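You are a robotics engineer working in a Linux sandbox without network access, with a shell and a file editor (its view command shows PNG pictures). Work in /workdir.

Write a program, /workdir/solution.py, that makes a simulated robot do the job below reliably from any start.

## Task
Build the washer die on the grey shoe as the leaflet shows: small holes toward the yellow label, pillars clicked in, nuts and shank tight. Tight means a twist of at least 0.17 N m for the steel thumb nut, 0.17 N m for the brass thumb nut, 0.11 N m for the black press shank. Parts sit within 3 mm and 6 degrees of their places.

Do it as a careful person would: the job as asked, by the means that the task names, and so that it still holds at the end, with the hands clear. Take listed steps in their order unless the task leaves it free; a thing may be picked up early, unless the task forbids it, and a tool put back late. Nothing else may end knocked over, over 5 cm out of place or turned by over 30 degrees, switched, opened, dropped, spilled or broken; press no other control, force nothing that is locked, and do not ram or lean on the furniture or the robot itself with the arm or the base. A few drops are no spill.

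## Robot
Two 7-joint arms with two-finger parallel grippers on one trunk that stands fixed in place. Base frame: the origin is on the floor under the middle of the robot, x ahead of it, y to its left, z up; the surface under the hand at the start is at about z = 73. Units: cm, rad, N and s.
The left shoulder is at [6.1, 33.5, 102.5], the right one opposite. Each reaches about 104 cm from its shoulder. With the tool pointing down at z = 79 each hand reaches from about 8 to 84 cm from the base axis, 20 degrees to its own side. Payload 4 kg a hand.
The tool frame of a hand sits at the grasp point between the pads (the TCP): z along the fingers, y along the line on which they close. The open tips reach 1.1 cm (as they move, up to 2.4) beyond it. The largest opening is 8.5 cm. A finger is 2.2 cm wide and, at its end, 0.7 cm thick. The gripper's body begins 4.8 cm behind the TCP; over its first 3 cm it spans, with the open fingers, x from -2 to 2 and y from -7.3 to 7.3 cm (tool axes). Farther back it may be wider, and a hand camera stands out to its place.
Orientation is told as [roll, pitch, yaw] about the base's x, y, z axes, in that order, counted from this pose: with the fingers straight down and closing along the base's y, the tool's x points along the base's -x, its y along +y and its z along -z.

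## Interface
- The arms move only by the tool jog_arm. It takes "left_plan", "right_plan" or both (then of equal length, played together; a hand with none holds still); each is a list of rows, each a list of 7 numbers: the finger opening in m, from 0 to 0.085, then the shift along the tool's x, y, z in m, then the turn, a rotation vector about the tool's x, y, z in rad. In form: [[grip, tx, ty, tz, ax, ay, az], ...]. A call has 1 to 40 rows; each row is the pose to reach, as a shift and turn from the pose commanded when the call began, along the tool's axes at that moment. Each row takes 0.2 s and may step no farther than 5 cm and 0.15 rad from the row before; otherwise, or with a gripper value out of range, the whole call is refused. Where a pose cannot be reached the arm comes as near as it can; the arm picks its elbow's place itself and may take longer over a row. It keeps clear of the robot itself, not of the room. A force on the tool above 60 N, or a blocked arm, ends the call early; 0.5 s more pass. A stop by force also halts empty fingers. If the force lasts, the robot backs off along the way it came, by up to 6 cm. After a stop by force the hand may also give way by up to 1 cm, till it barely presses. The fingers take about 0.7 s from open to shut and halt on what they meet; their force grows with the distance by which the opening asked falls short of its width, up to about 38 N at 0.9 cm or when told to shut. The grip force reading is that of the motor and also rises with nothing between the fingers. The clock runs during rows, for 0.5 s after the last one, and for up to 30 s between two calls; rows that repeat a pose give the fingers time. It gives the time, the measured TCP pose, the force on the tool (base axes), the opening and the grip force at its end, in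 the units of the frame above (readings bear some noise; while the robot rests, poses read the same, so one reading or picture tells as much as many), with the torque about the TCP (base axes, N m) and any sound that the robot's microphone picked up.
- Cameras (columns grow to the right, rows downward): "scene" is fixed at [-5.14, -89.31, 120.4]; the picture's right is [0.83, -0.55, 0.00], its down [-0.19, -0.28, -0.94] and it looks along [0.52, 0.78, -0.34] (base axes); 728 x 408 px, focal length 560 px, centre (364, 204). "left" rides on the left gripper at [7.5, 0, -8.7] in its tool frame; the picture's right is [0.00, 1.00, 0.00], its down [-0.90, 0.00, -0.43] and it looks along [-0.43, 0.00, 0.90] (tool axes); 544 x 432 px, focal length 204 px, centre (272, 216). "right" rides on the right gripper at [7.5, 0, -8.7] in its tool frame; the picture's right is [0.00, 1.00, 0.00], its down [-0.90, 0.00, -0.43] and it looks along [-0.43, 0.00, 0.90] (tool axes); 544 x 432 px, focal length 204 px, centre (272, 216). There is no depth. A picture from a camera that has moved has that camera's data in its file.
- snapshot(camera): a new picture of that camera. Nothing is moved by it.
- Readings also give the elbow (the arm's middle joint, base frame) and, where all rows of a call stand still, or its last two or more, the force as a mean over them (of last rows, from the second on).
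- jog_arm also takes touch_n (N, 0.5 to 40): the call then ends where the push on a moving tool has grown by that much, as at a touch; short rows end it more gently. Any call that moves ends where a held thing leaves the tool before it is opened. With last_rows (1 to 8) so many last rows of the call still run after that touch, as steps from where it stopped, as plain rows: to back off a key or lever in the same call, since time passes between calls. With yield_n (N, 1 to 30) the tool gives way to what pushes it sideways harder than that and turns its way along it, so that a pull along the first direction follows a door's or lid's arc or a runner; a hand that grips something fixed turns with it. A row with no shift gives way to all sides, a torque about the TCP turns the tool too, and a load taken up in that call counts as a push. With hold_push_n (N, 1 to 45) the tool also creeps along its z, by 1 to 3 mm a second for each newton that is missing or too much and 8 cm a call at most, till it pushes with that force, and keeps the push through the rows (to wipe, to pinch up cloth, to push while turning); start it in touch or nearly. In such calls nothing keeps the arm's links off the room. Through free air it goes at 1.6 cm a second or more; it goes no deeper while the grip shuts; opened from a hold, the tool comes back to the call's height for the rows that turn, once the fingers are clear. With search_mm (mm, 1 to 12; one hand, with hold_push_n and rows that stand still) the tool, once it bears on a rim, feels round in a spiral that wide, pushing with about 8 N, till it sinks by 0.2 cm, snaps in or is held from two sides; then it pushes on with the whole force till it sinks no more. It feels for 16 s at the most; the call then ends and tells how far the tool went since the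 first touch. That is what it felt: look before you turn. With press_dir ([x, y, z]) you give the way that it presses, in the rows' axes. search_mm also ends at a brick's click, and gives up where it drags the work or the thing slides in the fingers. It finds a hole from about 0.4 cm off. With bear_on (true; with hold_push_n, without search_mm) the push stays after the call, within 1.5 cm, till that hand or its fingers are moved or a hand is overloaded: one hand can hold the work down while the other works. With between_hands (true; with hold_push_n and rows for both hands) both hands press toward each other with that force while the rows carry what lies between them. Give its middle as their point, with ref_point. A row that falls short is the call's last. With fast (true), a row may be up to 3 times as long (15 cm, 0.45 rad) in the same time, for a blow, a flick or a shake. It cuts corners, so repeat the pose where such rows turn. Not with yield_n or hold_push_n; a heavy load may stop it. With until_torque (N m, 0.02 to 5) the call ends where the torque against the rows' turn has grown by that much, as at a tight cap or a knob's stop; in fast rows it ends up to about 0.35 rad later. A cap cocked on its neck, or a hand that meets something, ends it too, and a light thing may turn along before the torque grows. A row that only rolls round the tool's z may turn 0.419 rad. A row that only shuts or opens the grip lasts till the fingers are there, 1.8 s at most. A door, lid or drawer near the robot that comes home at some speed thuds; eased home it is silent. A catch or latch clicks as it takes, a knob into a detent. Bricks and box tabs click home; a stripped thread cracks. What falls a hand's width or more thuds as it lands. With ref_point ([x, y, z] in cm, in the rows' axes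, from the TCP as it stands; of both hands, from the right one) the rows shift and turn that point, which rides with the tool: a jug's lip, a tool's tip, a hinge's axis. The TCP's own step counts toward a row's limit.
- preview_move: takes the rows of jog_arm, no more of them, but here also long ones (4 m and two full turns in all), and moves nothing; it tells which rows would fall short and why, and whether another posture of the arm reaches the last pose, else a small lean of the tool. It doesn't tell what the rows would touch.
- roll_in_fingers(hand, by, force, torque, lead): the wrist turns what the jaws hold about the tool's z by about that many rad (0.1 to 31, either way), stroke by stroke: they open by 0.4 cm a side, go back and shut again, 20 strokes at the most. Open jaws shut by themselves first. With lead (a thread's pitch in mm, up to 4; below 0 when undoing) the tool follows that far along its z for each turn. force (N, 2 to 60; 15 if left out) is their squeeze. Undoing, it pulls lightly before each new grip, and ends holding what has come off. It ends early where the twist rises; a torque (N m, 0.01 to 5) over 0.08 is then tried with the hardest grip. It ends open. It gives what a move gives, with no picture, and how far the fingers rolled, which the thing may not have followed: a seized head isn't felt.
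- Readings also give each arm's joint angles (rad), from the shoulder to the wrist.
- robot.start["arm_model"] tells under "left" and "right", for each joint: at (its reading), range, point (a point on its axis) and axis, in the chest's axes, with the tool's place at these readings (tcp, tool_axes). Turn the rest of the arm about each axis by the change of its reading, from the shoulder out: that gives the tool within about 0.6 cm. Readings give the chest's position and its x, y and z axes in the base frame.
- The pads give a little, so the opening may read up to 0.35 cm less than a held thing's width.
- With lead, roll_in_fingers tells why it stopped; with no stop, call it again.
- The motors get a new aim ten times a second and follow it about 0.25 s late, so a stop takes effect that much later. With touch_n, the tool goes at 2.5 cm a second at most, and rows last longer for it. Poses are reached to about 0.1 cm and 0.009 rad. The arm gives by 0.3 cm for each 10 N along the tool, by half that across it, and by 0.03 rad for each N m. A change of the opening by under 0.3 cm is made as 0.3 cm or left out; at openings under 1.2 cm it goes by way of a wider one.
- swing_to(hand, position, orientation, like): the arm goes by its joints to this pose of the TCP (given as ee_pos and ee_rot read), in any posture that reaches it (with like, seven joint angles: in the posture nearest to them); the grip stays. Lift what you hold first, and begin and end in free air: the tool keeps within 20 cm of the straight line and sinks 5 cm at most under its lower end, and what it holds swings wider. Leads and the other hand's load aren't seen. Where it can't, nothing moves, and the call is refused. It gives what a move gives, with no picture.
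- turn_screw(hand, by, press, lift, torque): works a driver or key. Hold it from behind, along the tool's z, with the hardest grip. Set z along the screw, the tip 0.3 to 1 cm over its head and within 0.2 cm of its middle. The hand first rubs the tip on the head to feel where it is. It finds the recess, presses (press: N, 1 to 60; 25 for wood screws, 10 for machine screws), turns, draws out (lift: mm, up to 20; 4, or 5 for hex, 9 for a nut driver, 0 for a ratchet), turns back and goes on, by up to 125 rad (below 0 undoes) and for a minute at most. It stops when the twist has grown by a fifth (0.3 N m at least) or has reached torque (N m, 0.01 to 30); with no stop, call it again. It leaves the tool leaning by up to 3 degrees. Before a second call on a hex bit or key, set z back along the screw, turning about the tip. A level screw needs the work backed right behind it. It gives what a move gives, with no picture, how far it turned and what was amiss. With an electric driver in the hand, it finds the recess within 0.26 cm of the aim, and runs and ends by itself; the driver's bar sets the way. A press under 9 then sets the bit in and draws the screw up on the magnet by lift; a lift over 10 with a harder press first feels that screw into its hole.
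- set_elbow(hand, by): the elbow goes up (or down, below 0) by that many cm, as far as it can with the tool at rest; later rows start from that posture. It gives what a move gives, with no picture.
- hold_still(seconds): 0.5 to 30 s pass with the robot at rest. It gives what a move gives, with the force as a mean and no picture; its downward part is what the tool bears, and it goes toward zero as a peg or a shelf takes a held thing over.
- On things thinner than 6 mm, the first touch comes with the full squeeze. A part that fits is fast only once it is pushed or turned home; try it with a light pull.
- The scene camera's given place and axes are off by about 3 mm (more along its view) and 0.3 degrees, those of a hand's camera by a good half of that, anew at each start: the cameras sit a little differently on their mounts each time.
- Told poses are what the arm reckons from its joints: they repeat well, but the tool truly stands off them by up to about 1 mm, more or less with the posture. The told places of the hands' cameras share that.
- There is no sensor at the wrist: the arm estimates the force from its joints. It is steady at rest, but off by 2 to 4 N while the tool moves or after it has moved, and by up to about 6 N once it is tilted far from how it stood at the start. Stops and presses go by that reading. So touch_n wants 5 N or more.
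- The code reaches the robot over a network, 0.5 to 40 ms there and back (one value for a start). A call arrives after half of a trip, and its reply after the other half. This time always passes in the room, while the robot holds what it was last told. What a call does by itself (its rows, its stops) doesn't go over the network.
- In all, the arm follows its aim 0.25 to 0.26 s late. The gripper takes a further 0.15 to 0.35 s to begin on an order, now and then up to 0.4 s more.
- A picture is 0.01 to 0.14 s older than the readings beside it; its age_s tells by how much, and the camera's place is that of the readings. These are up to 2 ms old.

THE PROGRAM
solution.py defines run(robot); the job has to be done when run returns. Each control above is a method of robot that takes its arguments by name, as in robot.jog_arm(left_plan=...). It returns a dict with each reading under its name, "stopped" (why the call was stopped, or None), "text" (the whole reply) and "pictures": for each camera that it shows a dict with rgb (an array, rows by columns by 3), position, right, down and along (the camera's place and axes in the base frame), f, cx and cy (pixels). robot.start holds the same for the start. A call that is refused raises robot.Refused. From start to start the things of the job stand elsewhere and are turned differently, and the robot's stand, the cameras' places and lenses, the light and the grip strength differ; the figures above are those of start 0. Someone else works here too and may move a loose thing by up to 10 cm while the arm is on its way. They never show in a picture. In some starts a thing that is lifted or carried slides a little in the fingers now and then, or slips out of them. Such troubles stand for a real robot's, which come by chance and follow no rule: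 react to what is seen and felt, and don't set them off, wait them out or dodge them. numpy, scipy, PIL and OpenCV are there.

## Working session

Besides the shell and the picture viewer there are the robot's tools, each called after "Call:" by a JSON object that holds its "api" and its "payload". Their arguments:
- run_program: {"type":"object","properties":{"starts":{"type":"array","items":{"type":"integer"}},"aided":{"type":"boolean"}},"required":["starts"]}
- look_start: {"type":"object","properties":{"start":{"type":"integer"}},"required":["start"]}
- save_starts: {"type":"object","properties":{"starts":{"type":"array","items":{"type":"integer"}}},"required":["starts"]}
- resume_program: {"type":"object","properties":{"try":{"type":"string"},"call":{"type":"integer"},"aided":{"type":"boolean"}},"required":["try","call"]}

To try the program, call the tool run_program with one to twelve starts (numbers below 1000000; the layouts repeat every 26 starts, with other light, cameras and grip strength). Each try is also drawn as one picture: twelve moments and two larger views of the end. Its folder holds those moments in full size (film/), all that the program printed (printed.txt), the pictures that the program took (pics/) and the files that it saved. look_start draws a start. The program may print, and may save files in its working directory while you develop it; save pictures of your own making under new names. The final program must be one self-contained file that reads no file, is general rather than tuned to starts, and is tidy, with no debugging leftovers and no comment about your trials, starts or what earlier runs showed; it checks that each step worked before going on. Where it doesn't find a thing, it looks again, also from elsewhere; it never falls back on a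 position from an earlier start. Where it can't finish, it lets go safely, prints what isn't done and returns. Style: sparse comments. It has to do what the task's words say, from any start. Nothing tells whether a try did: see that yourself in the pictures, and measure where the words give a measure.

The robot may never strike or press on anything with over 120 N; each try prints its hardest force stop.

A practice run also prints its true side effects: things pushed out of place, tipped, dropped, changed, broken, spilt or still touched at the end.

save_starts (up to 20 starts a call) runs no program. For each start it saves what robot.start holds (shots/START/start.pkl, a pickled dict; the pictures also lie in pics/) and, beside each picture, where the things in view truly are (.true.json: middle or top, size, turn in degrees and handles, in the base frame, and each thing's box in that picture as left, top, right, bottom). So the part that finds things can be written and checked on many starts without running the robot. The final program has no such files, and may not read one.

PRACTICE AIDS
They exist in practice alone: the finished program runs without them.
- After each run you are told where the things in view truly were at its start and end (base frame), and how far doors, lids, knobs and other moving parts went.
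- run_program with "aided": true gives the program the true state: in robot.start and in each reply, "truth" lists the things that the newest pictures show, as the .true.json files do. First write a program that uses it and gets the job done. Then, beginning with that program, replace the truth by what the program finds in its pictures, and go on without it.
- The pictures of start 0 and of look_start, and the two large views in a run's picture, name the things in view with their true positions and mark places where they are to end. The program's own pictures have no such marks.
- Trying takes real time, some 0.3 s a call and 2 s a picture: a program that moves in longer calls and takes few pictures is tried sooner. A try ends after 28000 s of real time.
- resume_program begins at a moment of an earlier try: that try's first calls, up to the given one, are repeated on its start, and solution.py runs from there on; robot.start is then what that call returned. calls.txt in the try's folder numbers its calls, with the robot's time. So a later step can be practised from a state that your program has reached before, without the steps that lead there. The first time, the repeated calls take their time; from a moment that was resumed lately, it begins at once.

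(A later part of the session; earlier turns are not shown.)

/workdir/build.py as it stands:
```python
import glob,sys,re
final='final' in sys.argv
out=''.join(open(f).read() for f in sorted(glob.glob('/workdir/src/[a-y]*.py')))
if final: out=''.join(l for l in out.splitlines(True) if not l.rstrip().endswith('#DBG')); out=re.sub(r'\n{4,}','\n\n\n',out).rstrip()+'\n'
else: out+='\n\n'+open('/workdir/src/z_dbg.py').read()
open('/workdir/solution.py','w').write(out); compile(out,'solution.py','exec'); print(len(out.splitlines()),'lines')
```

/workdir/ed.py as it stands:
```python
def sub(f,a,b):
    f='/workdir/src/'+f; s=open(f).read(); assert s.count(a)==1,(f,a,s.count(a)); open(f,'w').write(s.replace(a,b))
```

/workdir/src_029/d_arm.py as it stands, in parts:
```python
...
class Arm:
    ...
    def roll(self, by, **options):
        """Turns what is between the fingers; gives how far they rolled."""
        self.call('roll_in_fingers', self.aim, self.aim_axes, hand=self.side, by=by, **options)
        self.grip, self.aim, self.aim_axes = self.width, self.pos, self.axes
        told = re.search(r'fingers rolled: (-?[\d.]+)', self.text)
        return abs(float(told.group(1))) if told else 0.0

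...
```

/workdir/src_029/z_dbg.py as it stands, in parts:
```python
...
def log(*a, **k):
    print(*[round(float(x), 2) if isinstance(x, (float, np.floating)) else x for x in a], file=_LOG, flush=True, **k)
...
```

```bash
cd /workdir && cat src/l_job.py
```

```text
# ---------------------------------------------------------------- the job

def spiral(n, snug):
    """The nth shift (x, y, turn) of a search that starts dense, and stays so for a snug fit."""
    r = np.sqrt(n) * (0.022 if snug else 0.035 * (1 + (n / 25) ** 2))
    return r * vec(np.cos(2.4 * n), np.sin(2.4 * n), np.sin(1.3 * n) / 12)


def apart(a, b):
    """The most that a point of a part moves between two poses."""
    return np.linalg.norm(a.world(a.solid.points) - b.world(a.solid.points), axis=1).max()


def held_pose(part, view, axes, pads):
    """Fits a part that is held between pads: as it was taken, or slid and swung between them."""
    def rated(trial, penalty, shift, spin):
        fit(trial, [view], (), (5, 3, 2, 1.5), shift, spin, axes)
        trial.score = agreement(trial, [view]) - penalty
        return trial

    if part.kind.round:
        trials = [rated(part.moved(axes[:, 0] * x), 0.15 * bool(x), (0.3, 0.1, 0), (0, 0, 0))
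                  for x in (0, 0.45, -0.45, 0.9)]
    else:
        trials = [rated(part.copy(), 0, (0.3, 0.1, 0), (0, 0, 0.004))]
        for angle, slide in itertools.product((0, 0.08, -0.08), (0, 0.5)):
            R = turn(axes[:, 1] * angle)
            trial = Thing(part.kind, R @ part.R, pads + R @ (part.t - pads) - UP * slide)
            if apart(rated(trial, 0.04, (0.3, 0.1, 0.3), (0.002, 0.06, 0.004)), trials[0]) > 0.18:
                trials.append(trial)
    return max(trials, key=lambda t: t.score)


class Job(Planner):
    def __init__(self, robot):
        super().__init__(robot)
        self.steps = leaflet_steps()
        self.lost = []

    def miss(self, thing, why):
        self.scene.refute(thing)
        raise Lost(why, thing.kind, thing.middle)

    def locate(self, move):
        """Measures the part from over it; False if the plan has to be made anew."""
        arm, thing, scene = move.arm, move.thing, self.scene
        others, views = scene.others(thing), [arm.look()]
        seen = fit(thing.copy(), views, others, (8, 5, 3, 2, 1.5))
        seen.score = likeness(seen, views, others)
        log('  seen', seen, 'moved', seen.middle - thing.middle)  #DBG
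        note('pick', arm, seen)  #DBG
        if seen.score < min(0.22, 0.45 * thing.score) or np.linalg.norm(seen.middle - thing.middle) > 0.7:
            self.miss(thing, 'is not where it was')
        if not thing.kind.round and thing.kind is not TOP:
            twin = face_holes(seen, views, others)
            if twin is not seen:
                thing.R, thing.t = twin.R, twin.t
                return False
        move.stance = move.stance.carried(thing, seen)
        p, R = move.grasp.on(move.stance)
        if not all(arm.kin.reaches(p + UP * rise, R, 0.4) for rise in (0, LOOK_RISE)):
            thing.R, thing.t = seen.R, seen.t
            return False
        gone = [t for t in self.forget_moved(views, thing) if np.linalg.norm(t.middle - thing.middle) < 18]
        self.lost += [(t.middle, t.kind) for t in gone]
        return not gone

    def pick(self, move):
        arm, grasp, scene = move.arm, move.grasp, self.scene
        self.use(arm)
        p, R = grasp.on(move.stance)
        self.open_hand(arm, min(OPEN, grasp.width + 4))
        self.go(arm, p + UP * LOOK_RISE, R)
        if not self.locate(move):
            return False
        p, R = grasp.on(move.stance)
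        top = move.thing.world(move.thing.solid.points)[:, 2].max()
        tips = p[2] + (hand_points(round(grasp.width, 1))[0] @ R[2]).min()
        arm.move(p + UP * min(LOOK_RISE, top + 0.7 - tips), R, grip=grasp.width + move.play, rest=2)
        scene.things.remove(move.thing)
        if not arm.lower(p[2], 0.4):
            arm.lift(5)
            self.miss(move.thing, 'could not be reached')
        arm.fingers(0)
        if abs(arm.width - grasp.width) > (0.4 if move.seat else 0.55):
            arm.fingers(max(arm.width, grasp.width) + move.play)
            arm.lift(5)
            self.miss(move.thing, 'was not between the fingers')
        arm.load = copy.copy(grasp)
        arm.load.t = grasp.t + grasp.R @ ((arm.pos - p) @ R * (1, 0, 1))
        log('  gripped', arm.width, 'off', (arm.pos - p) @ R)  #DBG
        note('grip', arm, arm.look())  #DBG
        arm.lift(2.5, 0.7)
        return True

    def regard(self, arm, view, least=0.0):
        """Corrects where the load is thought to sit in the fingers; gives by how much."""
        part = arm.load.part(arm.pos, arm.axes)
        seen = held_pose(part, view, arm.axes, arm.pos + arm.axes[:, 2] * (tip_length(arm.width) - 0.5))
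        moved = apart(seen, part)
        log('  held: moved', moved, (seen.middle - part.middle) @ arm.axes, 'spin', np.degrees(Rotation.from_matrix(seen.R @ part.R.T).as_rotvec() @ arm.axes), 'score', seen.score)  #DBG
        note('hold', arm, seen)  #DBG
        if moved < least or seen.score < 0.22:
            return 0.0
        if part.kind.round and moved < 0.12:  # so little is as likely an error of the fit
            seen.t = (seen.t + part.t) / 2
        arm.load.R, arm.load.t = seen.R.T @ arm.axes, seen.local(arm.pos)
        return moved

    def let_go(self, arm, thing, width):
        arm.ease()
        arm.load = None
        self.scene.things.append(thing)
        arm.fingers(max(arm.width, width))
        tips = arm.pos[2] + (hand_points(round(arm.width, 1))[0] @ arm.axes[2]).min()
        arm.lift(max(0, thing.world(thing.solid.points)[:, 2].max() - tips) + 2, 1)

    def set_down(self, arm, target, release):
        p, R = arm.load.on(target)
        self.go(arm, p + UP * (arm.load.hover + 0.4), R)
        if not target.kind.round and self.regard(arm, arm.look(), 0.3):
            p, R = arm.load.on(target)
            arm.move(p + UP * 3, R)
        if arm.lower(p[2] + 0.5, 0.4):
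            arm.lower(p[2] - 0.35, 0.1, 5)
        log('  set', target.kind.name, arm.pos - p)  #DBG
        if arm.pos[2] > p[2] + arm.load.slack + 0.5:
            self.shunned.append(vec(*target.middle[:2], TABLE))
            arm.lift(2)
            raise Trouble('the spot is not free')
        thing = target.moved(vec(*(arm.pos - p)[:2], TABLE - target.world(target.solid.points)[:, 2].min()))
        thing.score = 1
        self.let_go(arm, thing, arm.load.width + release)

    def put_aside(self, arm):
        """Stands or lays what the arm holds on a free spot, or failing that on whatever is below it."""
        for upright in (True, True, False, False):
            part = arm.load.part(arm.pos, arm.axes)
            attitudes = [R if upright else R @ part.R for R in flat(15, 2 * PI)]
            spots, relief = self.free_spots(part, [arm]), Relief(self.scene.things)
            _, target, release = self.best_spot(arm, arm.load, part, attitudes, spots, relief)
            try:
                if target is not None:
                    return self.set_down(arm, target, release)
            except Trouble:
                if not arm.load:
                    raise
        arm.lower(TABLE)
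        part = arm.load.part(arm.pos, arm.axes)
        self.let_go(arm, part, arm.width + 1)
        self.miss(part, 'found no free place')

    def take_aim(self, arm, seat, target):
        """Measures the load and the work in one picture; gives the load's place as seen from there."""
        p, R = arm.load.on(target)
        p = p + UP * (seat.entry + arm.load.hover)
        if not seat.kind.round:
            side = self.scene.shoe.R[:, 1]
            p += 6 * side * np.sign(side @ (arm.kin.shoulder - p))
            p += UP * self.shortfall(self.outline(arm), p, R, 1.5)
        self.go(arm, p, R)
        forced_drop(arm, seat)  #DBG
        view = arm.look()
        moved = self.regard(arm, view)
        if seat.kind.round and moved > (0.2 if seat.torque else 0.33):
            raise Trouble(f'the {seat.kind.name} is off the middle of the fingers')
        base = next(t for t in self.scene.things if t.kind is seat.base)
        others = self.scene.others(base) + [arm.load.part(arm.pos, arm.axes)]
        seen = fit(base.copy(), [view], others, (3, 2, 1.5, 1.5), (0.15, 0.15, 0), (0, 0, 0.003))
        log('  base: moved', seen.t - base.t, 'yaw', np.degrees(seen.yaw - base.yaw), 'agr', agreement(seen, [view], others))  #DBG
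        return target.carried(base, seen) if agreement(seen, [view], others) > 0.3 else target

    def feel_in(self, arm, seat, target):
        """Lowers the load, hopping round about where it is caught; gives how high it is left, None if it won't go in."""
        def pose(shift, height):
            p, R = arm.load.on(target.spun(shift[2] * (not kind.round)))
            return p + vec(*shift[:2], height), R

        def left():
            part = arm.load.part(arm.pos, arm.axes)
            return part.t[2] - target.t[2] + (not kind.round) * 0.7 * part.solid.radius * abs(part.R[2, 0])

        kind, goal, slack = seat.kind, max(seat.catch, seat.stop(arm.load)), arm.load.slack
        centre, hops = np.zeros(3), 0
        arm.move(*pose(centre, max(left(), seat.entry + arm.load.hover)), rest=1)
        arm.lower(pose(centre, seat.entry + 0.25)[0][2], 0.3)
        centre[2] = wrap(target.yaw - arm.load.part(arm.pos, arm.axes).yaw)
        shift, level, height = centre, left(), left()
        mouth = seat.entry if level < seat.entry + 0.38 else level  # higher when the load has slid down
        for _ in range(90 if mouth == seat.entry or not seat.torque else 0):
            depth = mouth - level
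            if hops > 1 and depth > 0.4 and not kind.round:
                return level
            if hops:
                lifted, shift = pose(shift, level + 0.18), centre + spiral(hops, kind in RINGS)
                arm.follow([lifted] * 2 + [pose(shift, level + h) for h in (0.18, 0.18, -0.06, -0.3, -0.3)])
            elif kind.round and depth > 0.4:
                arm.lower(pose(shift, goal - 0.2)[0][2])
            else:
                arm.move(*pose(shift, max(goal - 0.2, level - (0.7 if depth > 1.2 else 0.32))), step=0.16, rest=1)
            if not kind.round:
                self.regard(arm, arm.look(), 0.15)
            last, height = height, left()
            log('  feel', hops, 'left', height, 'xy', (arm.pos - pose(np.zeros(3), 0)[0])[:2], 'yaw', np.degrees(wrap(arm.load.part(arm.pos, arm.axes).yaw - target.yaw)))  #DBG
            if kind in RINGS and hops > 1 and last - 0.14 < height < level - 0.13:  # it only tips in the fingers
                break
            if height < goal + seat.leeway(hops):
                return height
            if height < level - 0.13:
                level, centre, hops = height, shift, 0
                continue
            level, hops = level if hops else height, hops + 1
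            if hops > (20 if seat.rim else 6) and not seat.torque and level < min(goal + slack + 0.3, mouth - 0.5):
                arm.move(*pose(centre, level - 1.0), step=0.2, rest=2)
                return level
            if hops > (28 if mouth == seat.entry else 13):
                break
        arm.move(*pose(centre, level + 0.2), step=0.2)
        arm.lift(max(seat.entry + arm.load.hover - level, seat.entry + 0.8), 0.4)
        return None

    def insert(self, move):
        arm, seat = move.arm, move.seat
        for each in self.arms:
            each.clicks = 0
        seat.fell_in = False
        left = self.feel_in(arm, seat, self.take_aim(arm, seat, move.target))
        if left is None:
            for below in self.steps[max(0, [seat in step for step in self.steps].index(True) - 1)]:
                below.done = below.done and below.kind is PILLAR
            raise Trouble(f'the {seat.kind.name} did not go in')
        if seat.torque:
            home = arm.pos - UP * left
            arm.move(vec(*arm.aim[:2], arm.pos[2] - 4 * arm.GIVE), step=0.2, rest=1)  # a light push starts the thread
            seat.tight = self.tighten(arm, seat, home, seat.catch)
        self.let_go(arm, seat.fill(self.scene.shoe, left * (not seat.torque)), move.grasp.width + move.release)
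        if seat.torque and not seat.tight:
            self.unseat(seat, 'did not come tight')

    def tighten(self, arm, seat, home, left):
        """Screws a part down, the hand following it to home; True if the twist rose when little was left."""
        arm.load, per_rad, sunk = None, seat.pitch / (20 * PI), 0.0
        for _ in range(9):
            margin = 1.42 if sunk < left + 0.1 else 1.15  # a weak grip slips before the higher twist
            sunk += per_rad * arm.roll(30, lead=seat.pitch, torque=margin * seat.torque)
            if 'rose to the torque' in arm.text:
                if sunk > left - 0.35 * seat.catch:
                    return True
                sunk -= per_rad * arm.roll(-sunk / per_rad - 1, lead=-seat.pitch, force=40)
            elif arm.width < 1 or sunk > left + 0.9:
                break
            else:
                arm.move(home + UP * max(left - sunk, 0), step=0.2, rest=1)
        return False

    def tighten_again(self, seat):
        """Takes a new grip on a part that is on its thread already."""
        move = self.plan_fitting(seat.thing, seat)
        if move is None:
            raise Stuck(f'the fingers cannot turn the {seat.kind.name}')
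        arm, (home, R) = move.arm, move.grasp.on(move.target)
        self.use(arm)
        self.open_hand(arm, move.grasp.width + move.release)
        self.go(arm, home + UP * (seat.catch + move.grasp.hover + 1), R)
        if arm.lower(home[2] + seat.proud):
            seat.tight = self.tighten(arm, seat, home, seat.proud)
        self.scene.things.remove(seat.thing)
        self.let_go(arm, seat.fill(self.scene.shoe), move.grasp.width + move.release)
        if not seat.tight:
            self.unseat(seat, 'did not come tight')

    def touch_down(self, touch, deeper):
        """Sets the finger tips on a part, feeling for it so much deeper than it should be."""
        self.use(touch.arm)
        self.open_hand(touch.arm, touch.width)
        self.go(touch.arm, touch.p + UP * 2, touch.R)
        touch.arm.lower(touch.p[2] - deeper, 0.2)

    def slide(self, touch):
        arm, thing = touch.arm, touch.thing
        self.touch_down(touch, 1.0)
        there = -0.22 < arm.pos[2] - touch.p[2] < 0.5
        if there:
            start = arm.pos
            arm.press(9)
            arm.press(9, touch.shift)
            thing.t += (arm.pos - start) * (1, 1, 0)
        arm.lift(4)
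        if not there:
            self.miss(thing, 'is not where it was')

    def push(self, seat, force, more=0.0, x=0.0):
        """Presses on a part, at x astride a plate's guide, and by more N; gives its height before and after."""
        thing, width = seat.thing, 3.2 * bool(x)
        attitudes = map(tool_axes, thing.yaw + vec(0, PI) if x else SPINS)
        touch = self.plan_touch(thing, -UP * seat.proud, attitudes, x, width)
        if touch is None:
            raise Stuck(f'the fingers cannot press on the {thing.kind.name}')
        arm, home = touch.arm, touch.p[2] - seat.proud
        self.touch_down(touch, seat.proud + 0.5)
        before = arm.pos[2] - home
        arm.press(force)
        if more:
            arm.move(arm.aim - UP * arm.GIVE * more, step=0.15, rest=3)
        arm.lift(1.0, 1.0)
        arm.lower(home - 0.5, 0.2)
        after = arm.pos[2] - home
        log('  pushed', before, after)  #DBG
        arm.lift(3)
        return before, after

    def walk_home(self, seat):
        """Presses down a plate that binds on its guides, always at its higher end."""
        x = PILLAR_X if seat.kind in (HOLDER, TOP) else STUD_X
        heights = {x: np.inf, -x: np.inf}
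        for n in range(12):
            end = max(heights, key=heights.get)
            heights[end] = self.push(seat, min(45, 18 + 9 * n), x=end)[1]
            if max(heights.values()) < 0.2:
                self.scene.things = self.scene.others(seat.thing) + [seat.fill(self.scene.shoe)]
                return
        self.unseat(seat, 'sticks on its guides')

    def sits(self, thing, views):
        """Whether the pictures show the part in its place."""
        others = self.scene.others(thing)
        seen = fit(thing.copy(), views, others, (4, 3, 2, 1.5), (0.08, 0.08, 0.3), (0.05, 0.05, 0.01))
        score = max(agreement(seen, [v], others) for v in views) if views else 0
        log('  sits', thing.kind.name, seen.middle - thing.middle, 'tilt', np.degrees(seen.tilt), 'agr', score)  #DBG
        return score > 0.3 and np.linalg.norm(seen.middle - thing.middle) < 0.28 and seen.tilt < 0.1

    def secure(self, seat):
        """Presses a part home if it needs that, and checks it."""
        if seat.torque and not seat.tight:
            self.tighten_again(seat)
        elif seat.proud:
            self.walk_home(seat)
        thing = seat.thing
        if thing.kind is PILLAR:
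            for more in (0, 8, 8):
                before, after = self.push(seat, seat.push, more)
                if any(arm.clicks for arm in self.arms) or (after < 0.1 and before - after > 0.08):
                    break
            else:
                self.unseat(seat, 'did not click in')
        elif seat.push and (proud := self.push(seat, seat.push)[1]) > 0.22:
            if thing.kind in RINGS or proud > 0.8:
                self.unseat(seat, 'stands proud')
            seat.vacate(proud)
            raise Trouble(f'the {thing.kind.name} stands proud')
        self.open_hand(self.active)
        view = self.active.look()
        note('seated', self.active, thing)  #DBG
        if not self.sits(thing, [view]) and not self.sits(thing, self.look_round(thing.middle, 3)):
            self.unseat(seat, 'is not in its place')
        seat.done = True

    def unseat(self, seat, why):
        thing, seat.thing, seat.tight = seat.thing, None, False
        self.scene.things.remove(thing)
        raise Lost(why, thing.kind, thing.middle)

    def advance(self, seats):
        """Does the next thing that these seats need."""
        scene, kind = self.scene, seats[0].kind
        parts = [t for t in scene.loose() if t.kind is kind]
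        empty = [seat for seat in seats if not seat.thing]
        fallen = [(s, t) for s in empty for t in parts if not s.fell_in and s.takes(t, scene.shoe)]
        if self.active.load:
            self.put_aside(self.active)
        elif self.lost:
            near, lost = self.lost.pop()
            self.search(near, lost, empty if lost is kind else [])
        elif fallen:
            seat, thing = fallen[0]
            seat.fell_in = not seat.torque
            above = thing.world(thing.solid.points)[:, 2].max() - seat.pose(scene.shoe).world(thing.solid.points)[:, 2].max()
            scene.things = scene.others(thing) + [seat.fill(scene.shoe, above)]
        elif any(seat.thing for seat in seats):
            self.secure(next(seat for seat in seats if seat.thing))
        elif not parts:
            self.search(scene.dropped.get(kind, scene.shoe.t), kind, empty)
            if not any(t.kind is kind for t in scene.loose()):
                raise Stuck(f'the {kind.name} was not found')
        elif (move := self.next_move(seats)) is None:
            if len(scene.doubts(parts[0])) > 1:
                raise Stuck(f'there is no way to take the {kind.name}')
            self.miss(parts[0], 'seems out of reach')
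        elif isinstance(move, Touch):
            log('MOVE slide', move.thing, move.arm.side, move.shift, move.cost)  #DBG
            self.slide(move)
        else:
            log('MOVE', move.thing, move.arm.side, 'seat' if move.seat else move.target, 'cost', move.cost, 'slant', move.grasp.slant, 'across', move.grasp.across, 'low', move.grasp.low, 'play', move.play)  #DBG
            if self.pick(move):
                if move.seat:
                    self.insert(move)
                else:
                    self.set_down(move.arm, move.target, move.release)

    def build(self):
        self.survey()
        log('SCENE', *self.scene.things, sep='\n  ')  #DBG
        turns = collections.Counter()
        while todo := [seat for step in self.steps for seat in step if not seat.done]:
            checkpoint(self)  #DBG
            kind = todo[0].kind
            turns[kind] += 1
            if turns[kind] > 10 + 18 * kind.count:
                raise Stuck(f'the {kind.name} went wrong too often')
            try:
                self.advance([seat for seat in todo if seat.kind is kind])
            except Lost as lost:
                log('LOST', lost)  #DBG
                self.lost.append((lost.near, lost.kind))
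            except Trouble as trouble:
                log('TROUBLE', trouble)  #DBG
                continue

    def clear_away(self):
        for arm in sorted(self.arms, key=lambda a: a is not self.active):
            with contextlib.suppress(Trouble):
                if arm.load:
                    self.put_aside(arm)
            with contextlib.suppress(Trouble):
                self.park(arm)


def run(robot):
    job = Job(robot)
    try:
        job.build()
    except (Trouble, Stuck) as trouble:
        print('Stopped:', trouble)
    finally:
        job.clear_away()
    undone = [seat.kind.name for step in job.steps for seat in step if not seat.done]
    print('Not done: ' + ', '.join(undone) if undone else 'The die is built.')
```

```bash
cd /workdir && cat src/d_arm.py
```

```text
# ---------------------------------------------------------------- arms

DOWN = np.diag([-1.0, 1.0, -1.0])
CAMERA = vec(7.5, 0, -8.7)
OPEN = 8.5


def tool_axes(yaw, lean=0.0):
    """Fingers down, leaning toward the heading yaw by lean; the camera trails the heading."""
    return rot_z(yaw) @ rot_y(-lean) @ DOWN


def tip_length(width):
    return float(np.interp(width, [0, 1.2, 2.4, 4, 5.4, 7, 8.5], [2.4, 2.43, 2.38, 2.25, 2.01, 1.62, 1.08]))


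class Kinematics:
    def __init__(self, start, side):
        model = start['arm_model'][side]
        chest, axes = np.array(start['chest position'], float), np.array(start['chest axes'], float).T
        self.at, self.range = np.array(model['at']), np.array(model['range'])
        self.points = np.array(model['point']) @ axes.T + chest
        self.axes = unit(np.array(model['axis']) @ axes.T)
        self.tcp = axes @ np.array(model['tcp']) + chest
        self.tool = Rotation.from_matrix(axes @ np.array(model['tool_axes']).T).as_matrix()
        self.sign = 1 if side == 'left' else -1
        tcp, self.upright_tool, points, axes = self.forward(np.zeros(7))
        self.senses = np.sign(axes.sum(1))
        self.shoulder = vec(*points[0, :2], points[1, 2])
        self.upper, self.fore, self.wrist = np.diff([*points[[1, 3, 5], 2], tcp[2]])

    def forward(self, q):
        R, t, points, axes = np.eye(3), np.zeros(3), [], []
        for r, p, a in zip(turn(self.axes * (q - self.at)[:, None]), self.points, self.axes):
            points.append(R @ p + t)
            axes.append(R @ a)
            t, R = t + R @ (p - r @ p), R @ r
        return R @ self.tcp + t, R @ self.tool, np.array(points), np.array(axes)

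    def polish(self, q, p, R):
        for _ in range(4):
            tcp, tool, points, axes = self.forward(q)
            J = np.vstack([np.cross(axes, tcp - points).T / 30, axes.T])
            error = np.r_[(p - tcp) / 30, Rotation.from_matrix(R @ tool.T).as_rotvec()]
            q = q + J.T @ np.linalg.solve(J @ J.T + 1e-4 * np.eye(6), error)
        return q

    def within(self, q):
        return bool(np.all((q > self.range[:, 0] + 0.05) & (q < self.range[:, 1] - 0.05)))

    def reaches(self, p, R, stretch=0.0):
        return 30 - stretch < np.linalg.norm(p - self.wrist * R[:, 2] - self.shoulder) < 71.3 + stretch

    def posture(self, p, R, near=None, stretch=0.0):
        """The most comfortable joint angles for a pose and their cost; None if out of reach."""
        line = p - self.wrist * R[:, 2] - self.shoulder
        d = np.linalg.norm(line)
        if not self.reaches(p, R, stretch):
            return None, np.inf
        line = line / d
        foot = (self.upper ** 2 - self.fore ** 2 + d * d) / (2 * d)
        up = unit(UP - line * line[2])
        out = np.cross(up, line) * self.sign
        best = None, np.inf
        for swivel in (0.4, 0.1, 0.7, 1.0, -0.2, 1.3):
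            elbow = foot * line + np.sqrt(self.upper ** 2 - foot ** 2) * (np.cos(swivel) * up + np.sin(swivel) * out)
            angles, frame = [], np.eye(3)
            for link in (elbow, d * line - elbow, R[:, 2]):
                x, y, z = unit(link) @ frame
                angles += [np.arctan2(y, x), np.arccos(np.clip(z, -1, 1))]
                frame = frame @ rot_z(angles[-2]) @ rot_y(angles[-1])
            rest = frame.T @ R @ self.upright_tool.T
            angles = np.array(angles + [np.arctan2(rest[1, 0], rest[0, 0])])
            for flip in (0, 1):
                q = wrap((angles + flip * vec(0, 0, 0, 0, PI, -2 * angles[5], PI)) * self.senses)
                room = np.minimum(q - self.range[:, 0], self.range[:, 1] - q)
                if room.min() < 0.12 or abs(q[5]) < 0.25 or q[1] < 0.12 or elbow[2] < -5:
                    continue
                cost = (swivel - 0.4) ** 2 + (np.maximum(0.5 - room, 0) ** 2).sum() * 6
                cost += max(0, d - 68) * 0.15 + max(0, abs(q[4]) - 1.6) + max(0, 0.5 - abs(q[5]))
                if near is not None:
                    cost += 0.05 * np.abs(q - near).sum()
                if cost < best[1]:
                    best = q, cost
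            if best[1] < 0.05:
                break
        return best


class Trouble(Exception):
    """A step went wrong in a way that a new attempt may mend."""


class Lost(Trouble):
    """A part is not where it was thought to be."""

    def __init__(self, why, kind, near):
        super().__init__(f'the {kind.name} {why}')
        self.kind, self.near = kind, near


class Stuck(Exception):
    """The job cannot go on."""


class Arm:
    """One arm. aim and aim_axes follow the commanded pose, pos and axes the measured one."""

    GIVE = 0.085  # cm for each N

    def __init__(self, robot, side):
        self.robot, self.side = robot, side
        self.kin = Kinematics(robot.start, side)
        self.mount = np.zeros(6)
        self.grip, self.load, self.clicks = OPEN, None, 0
        self.read(robot.start)
        self.aim, self.aim_axes = self.pos.copy(), self.axes.copy()

    def read(self, reply):
        def get(key):
            return np.array(reply[f'{self.side}_{key}'], float)
        self.pos, self.joints, self.width = get('ee_pos'), get('joint angles'), float(get('width'))
        self.axes = Rotation.from_euler('xyz', get('ee_rot')).as_matrix() @ DOWN
        self.stopped, self.text = reply['stopped'], reply['text']
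        self.extra = get('force'), get('ft_torque'), float(get('finger_force')), reply['time']  #DBG

    def call(self, name, p, R, **args):
        """Makes a call that is meant to end at a pose."""
        before = self.pos
        try:
            self.read(getattr(self.robot, name)(**args))
        except self.robot.Refused as refusal:
            log('refused', refusal)  #DBG
            raise Trouble(f'the {self.side} arm cannot go there: {refusal}') from None
        trace(self, name, args)  #DBG
        self.clicks += 'snap' in self.text or 'click' in self.text
        way = unit(p - self.aim)
        self.aim, self.aim_axes = p, R
        if self.stopped:
            self.aim = p + way * ((self.pos - p) @ way)
            self.catch_up(0.4)
        if self.load and self.width < self.load.width - 0.6:
            kind, self.load = self.load.kind, None
            raise Lost('slipped out', kind, (before + self.pos) / 2)

    def catch_up(self, slack=0.2):
        """In free air the measured pose tells where the commanded one is."""
        self.aim = np.where(np.abs(self.pos - self.aim) > slack, self.pos, self.aim)
        if np.abs(self.axes - self.aim_axes).max() > 0.03:
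            self.aim_axes = self.axes

    def follow(self, poses, **options):
        """Runs one row for each pose; True if nothing stopped it."""
        rows = [[self.grip / 100, *((p - self.aim) @ self.aim_axes / 100).tolist(),
                 *Rotation.from_matrix(self.aim_axes.T @ R).as_rotvec().tolist()] for p, R in poses]
        self.call('jog_arm', *poses[-1], **{self.side + '_plan': rows}, **options)
        return not self.stopped

    def move(self, p=None, R=None, grip=None, step=2.0, rest=0, **options):
        p = self.aim if p is None else np.array(p, float)
        R = self.aim_axes if R is None else R
        self.grip = self.grip if grip is None else float(np.clip(grip, 0, OPEN))
        shift, spin = p - self.aim, Rotation.from_matrix(R @ self.aim_axes.T).as_rotvec()
        n = int(min(40 - rest, np.ceil(max(np.linalg.norm(shift) / step, np.linalg.norm(spin) / 0.1, 0.1))))
        shares = [k / n for k in range(1, n + 1)] + [1] * rest
        return self.follow([(self.aim + s * shift, turn(s * spin) @ self.aim_axes) for s in shares], **options)

    def lift(self, by, step=2.0):
        self.move(vec(*self.aim[:2], self.pos[2] + by), step=step)
        self.catch_up()

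    def lower(self, z, step=0.25, force=6):
        """Goes down to a height; False if it meets something, felt twice at the same place."""
        last = None
        for _ in range(5):
            if self.move(vec(*self.aim[:2], z), step=step, touch_n=force) or self.pos[2] < z + 0.08:
                return True
            if last is not None and self.pos[2] > last - 0.15:
                break
            last = self.pos[2]
        return False

    def ease(self):
        """Stops pushing on whatever holds the tool off its aim."""
        off = self.pos - self.aim
        if np.abs(off).max() > 0.13:
            self.move(self.pos - np.clip(off, -0.06, 0.06), step=0.3)

    def fingers(self, width):
        self.move(grip=width, rest=1)

    def swing(self, p, R, q, splits=2):
        """Goes by the joints; a long or refused way is taken in halves."""
        if not splits or np.abs(q - self.joints).max() < 2.6:
            try:
                rpy = Rotation.from_matrix(R @ DOWN).as_euler('xyz')
                self.call('swing_to', p, R, hand=self.side, position=p.tolist(), orientation=rpy.tolist(),
                          like=q.tolist())
            except Trouble as trouble:
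                if not splits or isinstance(trouble, Lost):
                    raise
            else:
                self.catch_up(0.3)
                if np.linalg.norm(self.pos - p) > 1.0:
                    raise Trouble(f'the {self.side} arm was stopped on its way')
                return
        half = (self.joints + q) / 2
        self.swing(*self.kin.forward(half)[:2], half, splits - 1)
        self.swing(p, R, q, splits - 1)

    def legs(self, p0, q0, p1, R1, q1, depth=3):
        """Splits a swing into as many legs as keep the tool near the straight line."""
        tcp, tool = self.kin.forward((q0 + q1) / 2)[:2]
        middle = (p0 + p1) / 2
        off = tcp - middle
        if depth == 0 or (-0.8 < off[2] < 3 and np.linalg.norm(off) < 6):
            return [(p1, R1, q1)]
        q = self.kin.polish((q0 + q1) / 2, middle, tool)
        if np.linalg.norm(self.kin.forward(q)[0] - middle) > 0.3 or not self.kin.within(q):
            return [(p1, R1, q1)]
        return self.legs(p0, q0, middle, tool, q, depth - 1) + self.legs(middle, q, p1, R1, q1, depth - 1)

    def press(self, force, shift=0.0):
        """Presses down with a force, and keeps it up over a level shift."""
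        self.move(self.aim + shift, step=0.3, rest=7, hold_push_n=force, press_dir=(-UP @ self.aim_axes).tolist())
        self.aim = vec(*self.aim[:2], self.pos[2] - self.GIVE * force)

    def roll(self, by, **options):
        """Turns what is between the fingers; gives how far they rolled."""
        self.call('roll_in_fingers', self.aim, self.aim_axes, hand=self.side, by=by, **options)
        self.grip, self.aim, self.aim_axes = self.width, self.pos, self.axes
        told = re.search(r'fingers rolled: (-?[\d.]+)', self.text)
        return abs(float(told.group(1))) if told else 0.0

    def look(self):
        reply = self.robot.snapshot(camera=self.side)
        picture = reply['pictures'][self.side]
        rows, columns = np.indices(np.shape(picture['rgb'])[:2])
        fingers = (rows > 240) & (np.abs(columns - picture['cx']) > 8 * self.width - 1)
        view = View(picture, self.mount, fingers | (rows > 345))
        note_view(self, view, reply)  #DBG
        return view
```

```bash
cd /workdir && python3 - <<'E'
from ed import sub
sub('l_job.py',"""            margin = 1.42 if sunk < left + 0.1 else 1.15  # a weak grip slips before the higher twist
            sunk += per_rad * arm.roll(30, lead=seat.pitch, torque=margin * seat.torque)
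""","""            margin = 0.075 if sunk < left + 0.1 else 0.025  # a weak grip slips before the higher twist
            sunk += per_rad * arm.roll(30, lead=seat.pitch, torque=seat.torque + margin)
""")
sub('l_job.py',"""            except Trouble as trouble:
                log('TROUBLE', trouble)  #DBG
                continue
""","""            except Trouble:
                log('TROUBLE', __import__('sys').exc_info()[1])  #DBG
                continue
""")
E
python3 build.py final && sed -n 330,760p solution.py
```

```text
2246 lines
    """A part is not where it was thought to be."""

    def __init__(self, why, kind, near):
        super().__init__(f'the {kind.name} {why}')
        self.kind, self.near = kind, near


class Stuck(Exception):
    """The job cannot go on."""


class Arm:
    """One arm. aim and aim_axes follow the commanded pose, pos and axes the measured one."""

    GIVE = 0.085  # cm for each N

    def __init__(self, robot, side):
        self.robot, self.side = robot, side
        self.kin = Kinematics(robot.start, side)
        self.mount = np.zeros(6)
        self.grip, self.load, self.clicks = OPEN, None, 0
        self.read(robot.start)
        self.aim, self.aim_axes = self.pos.copy(), self.axes.copy()

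    def read(self, reply):
        def get(key):
            return np.array(reply[f'{self.side}_{key}'], float)
        self.pos, self.joints, self.width = get('ee_pos'), get('joint angles'), float(get('width'))
        self.axes = Rotation.from_euler('xyz', get('ee_rot')).as_matrix() @ DOWN
        self.stopped, self.text = reply['stopped'], reply['text']

    def call(self, name, p, R, **args):
        """Makes a call that is meant to end at a pose."""
        before = self.pos
        try:
            self.read(getattr(self.robot, name)(**args))
        except self.robot.Refused as refusal:
            raise Trouble(f'the {self.side} arm cannot go there: {refusal}') from None
        self.clicks += 'snap' in self.text or 'click' in self.text
        way = unit(p - self.aim)
        self.aim, self.aim_axes = p, R
        if self.stopped:
            self.aim = p + way * ((self.pos - p) @ way)
            self.catch_up(0.4)
        if self.load and self.width < self.load.width - 0.6:
            kind, self.load = self.load.kind, None
            raise Lost('slipped out', kind, (before + self.pos) / 2)

    def catch_up(self, slack=0.2):
        """In free air the measured pose tells where the commanded one is."""
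        self.aim = np.where(np.abs(self.pos - self.aim) > slack, self.pos, self.aim)
        if np.abs(self.axes - self.aim_axes).max() > 0.03:
            self.aim_axes = self.axes

    def follow(self, poses, **options):
        """Runs one row for each pose; True if nothing stopped it."""
        rows = [[self.grip / 100, *((p - self.aim) @ self.aim_axes / 100).tolist(),
                 *Rotation.from_matrix(self.aim_axes.T @ R).as_rotvec().tolist()] for p, R in poses]
        self.call('jog_arm', *poses[-1], **{self.side + '_plan': rows}, **options)
        return not self.stopped

    def move(self, p=None, R=None, grip=None, step=2.0, rest=0, **options):
        p = self.aim if p is None else np.array(p, float)
        R = self.aim_axes if R is None else R
        self.grip = self.grip if grip is None else float(np.clip(grip, 0, OPEN))
        shift, spin = p - self.aim, Rotation.from_matrix(R @ self.aim_axes.T).as_rotvec()
        n = int(min(40 - rest, np.ceil(max(np.linalg.norm(shift) / step, np.linalg.norm(spin) / 0.1, 0.1))))
        shares = [k / n for k in range(1, n + 1)] + [1] * rest
        return self.follow([(self.aim + s * shift, turn(s * spin) @ self.aim_axes) for s in shares], **options)

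    def lift(self, by, step=2.0):
        self.move(vec(*self.aim[:2], self.pos[2] + by), step=step)
        self.catch_up()

    def lower(self, z, step=0.25, force=6):
        """Goes down to a height; False if it meets something, felt twice at the same place."""
        last = None
        for _ in range(5):
            if self.move(vec(*self.aim[:2], z), step=step, touch_n=force) or self.pos[2] < z + 0.08:
                return True
            if last is not None and self.pos[2] > last - 0.15:
                break
            last = self.pos[2]
        return False

    def ease(self):
        """Stops pushing on whatever holds the tool off its aim."""
        off = self.pos - self.aim
        if np.abs(off).max() > 0.13:
            self.move(self.pos - np.clip(off, -0.06, 0.06), step=0.3)

    def fingers(self, width):
        self.move(grip=width, rest=1)

    def swing(self, p, R, q, splits=2):
        """Goes by the joints; a long or refused way is taken in halves."""
        if not splits or np.abs(q - self.joints).max() < 2.6:
            try:
                rpy = Rotation.from_matrix(R @ DOWN).as_euler('xyz')
                self.call('swing_to', p, R, hand=self.side, position=p.tolist(), orientation=rpy.tolist(),
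                          like=q.tolist())
            except Trouble as trouble:
                if not splits or isinstance(trouble, Lost):
                    raise
            else:
                self.catch_up(0.3)
                if np.linalg.norm(self.pos - p) > 1.0:
                    raise Trouble(f'the {self.side} arm was stopped on its way')
                return
        half = (self.joints + q) / 2
        self.swing(*self.kin.forward(half)[:2], half, splits - 1)
        self.swing(p, R, q, splits - 1)

    def legs(self, p0, q0, p1, R1, q1, depth=3):
        """Splits a swing into as many legs as keep the tool near the straight line."""
        tcp, tool = self.kin.forward((q0 + q1) / 2)[:2]
        middle = (p0 + p1) / 2
        off = tcp - middle
        if depth == 0 or (-0.8 < off[2] < 3 and np.linalg.norm(off) < 6):
            return [(p1, R1, q1)]
        q = self.kin.polish((q0 + q1) / 2, middle, tool)
        if np.linalg.norm(self.kin.forward(q)[0] - middle) > 0.3 or not self.kin.within(q):
            return [(p1, R1, q1)]
        return self.legs(p0, q0, middle, tool, q, depth - 1) + self.legs(middle, q, p1, R1, q1, depth - 1)

    def press(self, force, shift=0.0):
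        """Presses down with a force, and keeps it up over a level shift."""
        self.move(self.aim + shift, step=0.3, rest=7, hold_push_n=force, press_dir=(-UP @ self.aim_axes).tolist())
        self.aim = vec(*self.aim[:2], self.pos[2] - self.GIVE * force)

    def roll(self, by, **options):
        """Turns what is between the fingers; gives how far they rolled."""
        self.call('roll_in_fingers', self.aim, self.aim_axes, hand=self.side, by=by, **options)
        self.grip, self.aim, self.aim_axes = self.width, self.pos, self.axes
        told = re.search(r'fingers rolled: (-?[\d.]+)', self.text)
        return abs(float(told.group(1))) if told else 0.0

    def look(self):
        reply = self.robot.snapshot(camera=self.side)
        picture = reply['pictures'][self.side]
        rows, columns = np.indices(np.shape(picture['rgb'])[:2])
        fingers = (rows > 240) & (np.abs(columns - picture['cx']) > 8 * self.width - 1)
        view = View(picture, self.mount, fingers | (rows > 345))
        return view


# ---------------------------------------------------------------- the things

class Kind:
    """hold: height over the foot at which the finger tips take the part; slant: how far the hand may lean in fitting it."""

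    def __init__(self, name, solid, colour, count=1, hold=0.2, slant=0.0, two_ended=False):
        self.name, self.solid, self.colour, self.count = name, solid, colour, count
        self.hold, self.slant, self.two_ended = hold, slant, two_ended
        self.round = len(solid.boxes) == 0
        self.side_solid = Solid(rods=solid.rods, pitch=0.2, outline=True) if self.round else solid
        self.height = solid.rods[:, 4].max() if self.round else solid.boxes[0, 5]
        self.squat = bool(self.round and self.height < 2)
        self.lying = min(map(rot_y, PI / 2 + np.arange(-15, 16) / 100), key=lambda R: ((solid.middle - solid.points) @ R[2]).max())


def turned(*steps, bore=0):
    """A turned part from (radius, top) steps."""
    tops = [0] + [top for _, top in steps]
    rods = [(0, 0, r, z0, z1) for (r, z1), z0 in zip(steps, tops)]
    return Solid(rods=rods, bores=[(0, 0, bore, 0, tops[-1])] if bore else (), pitch=0.2)


def plate(length, thick, holes, rods=()):
    return Solid([(-length / 2, length / 2, -2.7, 2.7, 0, thick)], rods, [(*h, 0, thick) for h in holes])


def pair(x, *rest):
    return [(x, 0, *rest), (-x, 0, *rest)]


# Ranges of lightness, yellowness and redness.
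COLOURS = {'grey': ((-0.65, 2), (-0.25, 0.22), (-0.08, 0.1)), 'black': ((-4, -0.45), (-0.25, 0.25), (-0.08, 0.1)),
           'brass': ((-2, 2), (0.35, 2), (-0.12, 0.12)), 'yellow': ((-2, 2), (0.6, 2), (-0.5, -0.1)),
           'gold': ((-2, 2), (0.35, 2), (-0.2, 0.15)),
           'red': ((-2, 2), (0, 2), (0.4, 2)), 'green': ((-2, 2), (-0.25, 0.4), (-1, -0.25)),
           'blue': ((-2, 2), (-2, -0.35), (-0.4, 0.1)), 'any': ((-9, 9),) * 3}
STUD_X, PILLAR_X, LARGE_Y, SMALL_Y = 4.0, 8.0, 0.9, -1.4
RACK_Y, RACK_FLOOR, RACK_TOP = 8.82, 0.9, 2.7

SHOE = Kind('shoe', Solid([(-10.5, 10.5, -4.5, 4.5, 0, 2.2), (10.5, 12.85, -1.15, 1.15, 0, 0.5),
                           (-12.85, -10.5, -1.15, 1.15, 0, 0.5)],
                          pair(STUD_X, 0.39, 2.2, 5.2) + pair(11.7, 0.45, 0.5, 1.0),
                          pair(PILLAR_X, 0.85, 0.6, 2.2)), 'grey')
BOARD = Kind('board', Solid([(-13.5, 13.5, -11, 11, 0, 0.9), (-12.15, 12.15, 7.06, 10.58, 0.9, RACK_TOP)],
                            [(x, 2.55, 0.73, 0.9, RACK_TOP) for x in (-10, -4)],
                            [(x, RACK_Y, r, 0.9, RACK_TOP) for x, r in
                             ((-10.5, 0.85), (-5.5, 0.85), (-0.5, 0.62), (4.5, 0.93), (10, 0.62))], 0.35), 'any')
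LEAFLET = Kind('leaflet', Solid([(0, 0.15, -21.1, 21.1, 0, 29.7)], pitch=0.5), 'any')
LEAFLET_LEAN = 0.48
LEAFLET.solid.lumps.append(np.array(list(itertools.product((13, 19.5), (-21.1, 21.1), (0, 24)))) @ rot_y(LEAFLET_LEAN))
DIE = Kind('die plate', plate(10.4, 1.2, pair(STUD_X, 0.44) + [(0, LARGE_Y, 1.28), (0, SMALL_Y, 0.85)]), 'grey')
STRIPPER = Kind('stripper plate',
                plate(10.4, 1.0, pair(STUD_X, 0.44) + [(0, LARGE_Y, 0.98), (0, SMALL_Y, 0.49)]), 'blue')
SPACER = Kind('spacer plate',
              plate(10.4, 0.8, pair(STUD_X, 0.44) + [(0, LARGE_Y, 1.3), (0, -1.46, 0.85)]), 'green', hold=0.16)
HOLDER = Kind('punch plate', plate(20, 1.2, pair(PILLAR_X, 1.19) + [(0, LARGE_Y, 0.93), (0, SMALL_Y, 0.63)],
                                   pair(STUD_X, 0.39, 1.2, 4.2)), 'grey')
TOP = Kind('top plate', plate(20, 1.2, pair(PILLAR_X, 1.19) + pair(STUD_X, 0.44) + [(0, 0, 0.62)]), 'red')
LARGE_RING = Kind('large die ring', turned((1.25, 1.2), bore=0.89), 'black', 1, 0.55, two_ended=True)
SMALL_RING = Kind('small die ring', turned((0.8, 1.2), bore=0.4), 'black', 1, 0.55, two_ended=True)
STEEL_NUT = Kind('steel thumb nut', turned((1.2, 1.4), bore=0.44), 'grey', 2, 0.45, two_ended=True)
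BRASS_NUT = Kind('brass thumb nut', turned((1.2, 1.4), bore=0.44), 'gold', 2, 0.5, two_ended=True)
PILLAR = Kind('guide pillar', turned((0.6, 0.2), (0.8, 9.8), (0.6, 10)), 'any', 2, 6.5, 0.8, True)
SPRING = Kind('die spring', turned((1.27, 4.0), bore=0.92), 'yellow', 2, 2.1, 0.55, True)
SPRING.side_solid = Solid(rods=[(0, 0, 1.22, 0.1, 3.9)], pitch=0.2, outline=True, coiled=True)
BUSH = Kind('guide bush', turned((1.48, 0.6), (1.14, 3.93), bore=0.85), 'brass', 2, 1.6, 0.55)
LARGE_PUNCH = Kind('large punch', turned((0.9, 4.1), (1.2, 4.87)), 'grey', 1, 3.9, 0.3)
SMALL_PUNCH = Kind('small punch', turned((0.4, 2.0), (0.6, 4.1), (0.75, 4.87)), 'grey', 1, 3.9, 0.8)
SHANK = Kind('press shank', turned((0.52, 0.92), (1.2, 5.05)), 'black', 1, 3.0)

PLATES = (DIE, STRIPPER, SPACER, HOLDER, TOP)
RINGS = (LARGE_RING, SMALL_RING)
PUNCHES = (LARGE_PUNCH, SMALL_PUNCH)
POLISHED = (PILLAR, BUSH, *PUNCHES)
ROUNDS = (*RINGS, STEEL_NUT, BRASS_NUT, SPRING, BUSH, *PUNCHES, SHANK, PILLAR)


class Thing:
    """A kind at a pose: R holds its axes as columns, t is the middle of its foot."""

    def __init__(self, kind, R, t):
        self.kind, self.R, self.t = kind, np.array(R), np.array(t, float)
        self.solid = kind.solid if abs(R[2, 2]) > 0.7 else kind.side_solid
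        self.score, self.fitted = 0.0, False
        self.guided = False  # supposed to be on its way into a seat

    def world(self, p):
        return p @ self.R.T + self.t

    def local(self, p):
        return (p - self.t) @ self.R

    def distance(self, p, hollow=True):
        return self.solid.distance(self.local(p), hollow)

    def copy(self, kind=None):
        return Thing(kind or self.kind, self.R, self.t)

    def moved(self, shift):
        return Thing(self.kind, self.R, self.t + shift)

    def spun(self, angle):
        return Thing(self.kind, self.R @ rot_z(angle), self.t)

    def reversed(self):
        return Thing(self.kind, self.R @ rot_y(PI), self.world(UP * self.kind.height))

    def tilted(self, spin):
        R = turn(spin) @ self.R
        return Thing(self.kind, R, self.middle - R @ self.solid.middle)

    def righted(self, share):
        """The thing with that share of its tilt taken away."""
        return self.tilted(unit(np.cross(self.R[:, 2], UP)) * self.tilt * share)

    def carried(self, before, after):
        """The thing as it goes along when another one moves from before to after."""
        return Thing(self.kind, after.R @ before.R.T @ self.R, after.world(before.local(self.t)))

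    @property
    def middle(self):
        return self.world(self.solid.middle)

    @property
    def yaw(self):
        return np.arctan2(self.R[1, 0], self.R[0, 0])

    @property
    def tilt(self):
        return np.arccos(np.clip(self.R[2, 2], -1, 1))

    @property
    def level(self):
        return abs(self.R[2, 2]) > 0.998


# ---------------------------------------------------------------- fitting

def nearest_views(views, p, count):
    seeing = [v for v in views if v.shows(p[None])[0]]
    return sorted(seeing, key=lambda v: np.linalg.norm(v.eye - p))[:count]


def seen_edges(thing, view, others=()):
    p, t = thing.solid.edges(thing.local(view.eye))
    p, t = thing.world(p), t @ thing.R.T
    keep = view.shows(p)
    way = unit(view.eye - thing.middle)
    for other in others:
        off = other.middle - thing.middle
        apart = np.linalg.norm(off - way * max(0, off @ way))
        if other is not thing and keep.any() and apart < thing.solid.radius + other.solid.radius:
            keep[keep] = ~other.solid.hides(other.local(p[keep]), other.local(view.eye))
    return p[keep], t[keep]


def edge_rows(view, p, t, reach, coiled=False):
    """Per edge point: the change of its picture offset per cm of shift, the offset, the weight."""
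    normal, offset, strength = view.edge_offsets(p, t, reach, coiled)
    c = (p - view.eye) @ view.axes
    rate = np.c_[normal, -(normal * c[:, :2]).sum(1) / c[:, 2]] * view.f / c[:, 2:]
    return rate @ view.axes.T, offset, strength


def robust_step(J, r, w, prior, moved, scale):
    step = np.zeros(J.shape[1])
    for _ in range(4):
        weights = w / (1 + ((r - J @ step) / scale) ** 2)
        step = np.linalg.solve(J.T @ (J * weights[:, None]) + np.diag(prior ** -2.0),
                               J.T @ (weights * r) - moved / prior ** 2)
    return step


def fit(thing, views, others=(), reaches=(3, 2, 1.5), shift=(1, 1, 0), spin=(0, 0, 1), frame=np.eye(3)):
    """Moves the thing onto the pictures' edges; shift and spin say how freely, in frame's axes."""
    prior, moved = np.r_[shift, spin] + 1e-5, np.zeros(6)
    for reach in reaches:
        middle, rows = thing.middle, []
        for view in views:
            p, t = seen_edges(thing, view, others)
            if len(p) > 3:
                rate, offset, strength = edge_rows(view, p, t, reach, thing.solid.coiled)
                rows.append(np.c_[rate @ frame, np.cross(p - middle, rate) @ frame, offset, strength])
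        if not rows:
            break
        rows = np.vstack(rows)
        step = robust_step(rows[:, :6], rows[:, 6], rows[:, 7], prior, moved, 0.3 * reach)
        moved += step
        thing.R = turn(frame @ step[3:]) @ thing.R
        thing.t = middle + frame @ step[:3] - thing.R @ thing.solid.middle
    return thing


def edge_match(view, p, t, coiled=False):
    """Per point: its place in the picture, its direction there, and from -1 to 1 how an edge runs along."""
    uv = view.project(p)
    d = view.project(p + 0.02 * t) - uv
    x, y = unit(d).T
    field = view.directions(uv, coiled)
    return uv, d, field[:, 0] * (y * y - x * x) - field[:, 1] * 2 * x * y


def agreement(thing, views, others=()):
    """From 0 to 1: how much of the thing's outline, on all its sides, lies on the pictures' edges."""
    total, count = np.zeros(4), np.zeros(4)
    heading = np.arctan2(thing.R[1, 2], thing.R[0, 2]) if thing.kind.round and thing.tilt % PI > 1 else thing.yaw
    for view in views:
        p, t = seen_edges(thing, view, others)
        if len(p) > 3:
            uv, d, match = edge_match(view, p, t, thing.solid.coiled)
            known = sample(view.known, uv, cv2.INTER_NEAREST)
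            x, y, _ = (np.cross(t, unit(p - view.eye)) @ rot_z(heading)).T
            out = (p - thing.middle) @ rot_z(heading)
            side = np.where(abs(x) > abs(y), out[:, 0] > 0, 2 + (out[:, 1] > 0))
            length = np.hypot(*d.T)
            total += np.bincount(side, match * length * (1 - known), 4)
            count += np.bincount(side, length * (1 - 0.7 * known), 4)
    if not count.any():
        return 0.0
    mean = total.sum() / count.sum()
    spare = 0.05 * count.sum()
    score = 0.6 * mean + 0.4 * ((total + spare * mean) / (count + spare)).min()
    if thing.kind in POLISHED and abs(thing.R[2, 2]) < 0.5:
        return 0.6 * score + 0.9 * gleam(thing, views, others)
    return score


def gleam(thing, views, others):
    """From 0 to 1: how much more sharply a polished rod is streaked than the ground beside it."""
    rates = [0.0]
    for view in views:
        p, t = seen_edges(thing, view, others)
        side = np.abs(t @ thing.R[:, 2]) > 0.9
        p, t = p[side], t[side]
        out = (thing.local(p) * (1, 1, 0)) @ thing.R.T
        lines = [p - share * out for share in (0.25, 0.55, 0.85)] + [p + gap * unit(out) for gap in (0.45, 0.8)]
        if len(p):
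            uv, _, match = edge_match(view, np.vstack(lines), np.vstack([t] * 5))
            streaks, known = np.maximum(match, 0).reshape(5, -1) ** 5, sample(view.known, uv).reshape(5, -1)
            rates += list(streaks[:3].mean(0) * (1 - known[:3].max(0)) - streaks[3:].mean(0))
    return max(0.0, np.mean(rates))


def tint(points, views):
    """Lightness, yellowness and redness at these points, as logarithms over the pictures' grey."""
    seen = [np.log((sample(v.image, v.project(points[v.shows(points)])) + 4) / v.grey) for v in views]
    r, g, b = np.vstack(seen + [np.zeros((1, 3))]).T
    yellow = (r + g) / 2 - b
    return np.median([(r + g + b) / 3, yellow, r - g - 0.36 * yellow], axis=1)


def hue_match(thing, views):
    low, high = np.array(COLOURS[thing.kind.colour]).T
    seen = tint(thing.world(thing.solid.core), views)
    off = (seen - np.clip(seen, low, high)) / (0.4, 0.2, 0.06)
    return np.exp(-0.5 * off @ off)


def likeness(thing, views, others=()):
    return agreement(thing, views, others) * hue_match(thing, views)


def calibrate(things, views, mounts):
    """Fits the cameras' mounts together with things that lie flat on the table."""
    n = 3 * len(things)
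    prior = np.r_[np.ones(n), np.tile([0.25, 0.25, 0.3, 0.004, 0.004, 0.004], len(mounts))]
    for reach in (8, 8, 6, 5, 4, 3, 2.5, 2, 1.5):
        blocks = []
        for view, (i, thing) in itertools.product(views, enumerate(things)):
            if np.linalg.norm(view.eye - thing.middle) > 40:
                continue
            p, t = seen_edges(thing, view)
            if len(p) < 10:
                continue
            rate, offset, strength = edge_rows(view, p, t, reach)
            block = np.zeros((len(p), len(prior) + 2))
            block[:, 3 * i:3 * i + 3] = np.c_[rate[:, :2], np.cross(p - thing.t, rate)[:, 2]]
            k = n + 6 * [m is view.mount for m in mounts].index(True)
            block[:, k:k + 6] = -np.c_[rate @ view.told_axes, np.cross(p - view.eye, rate) @ view.axes]
            block[:, -2:] = np.c_[offset, strength * 0.2]
            blocks.append(block)
        rows = np.vstack(blocks)
        step = robust_step(rows[:, :-2], rows[:, -2], rows[:, -1], prior, np.r_[np.zeros(n), np.ravel(mounts)],
                           0.3 * reach)
        for thing, (x, y, a) in zip(things, step[:n].reshape(-1, 3)):
```

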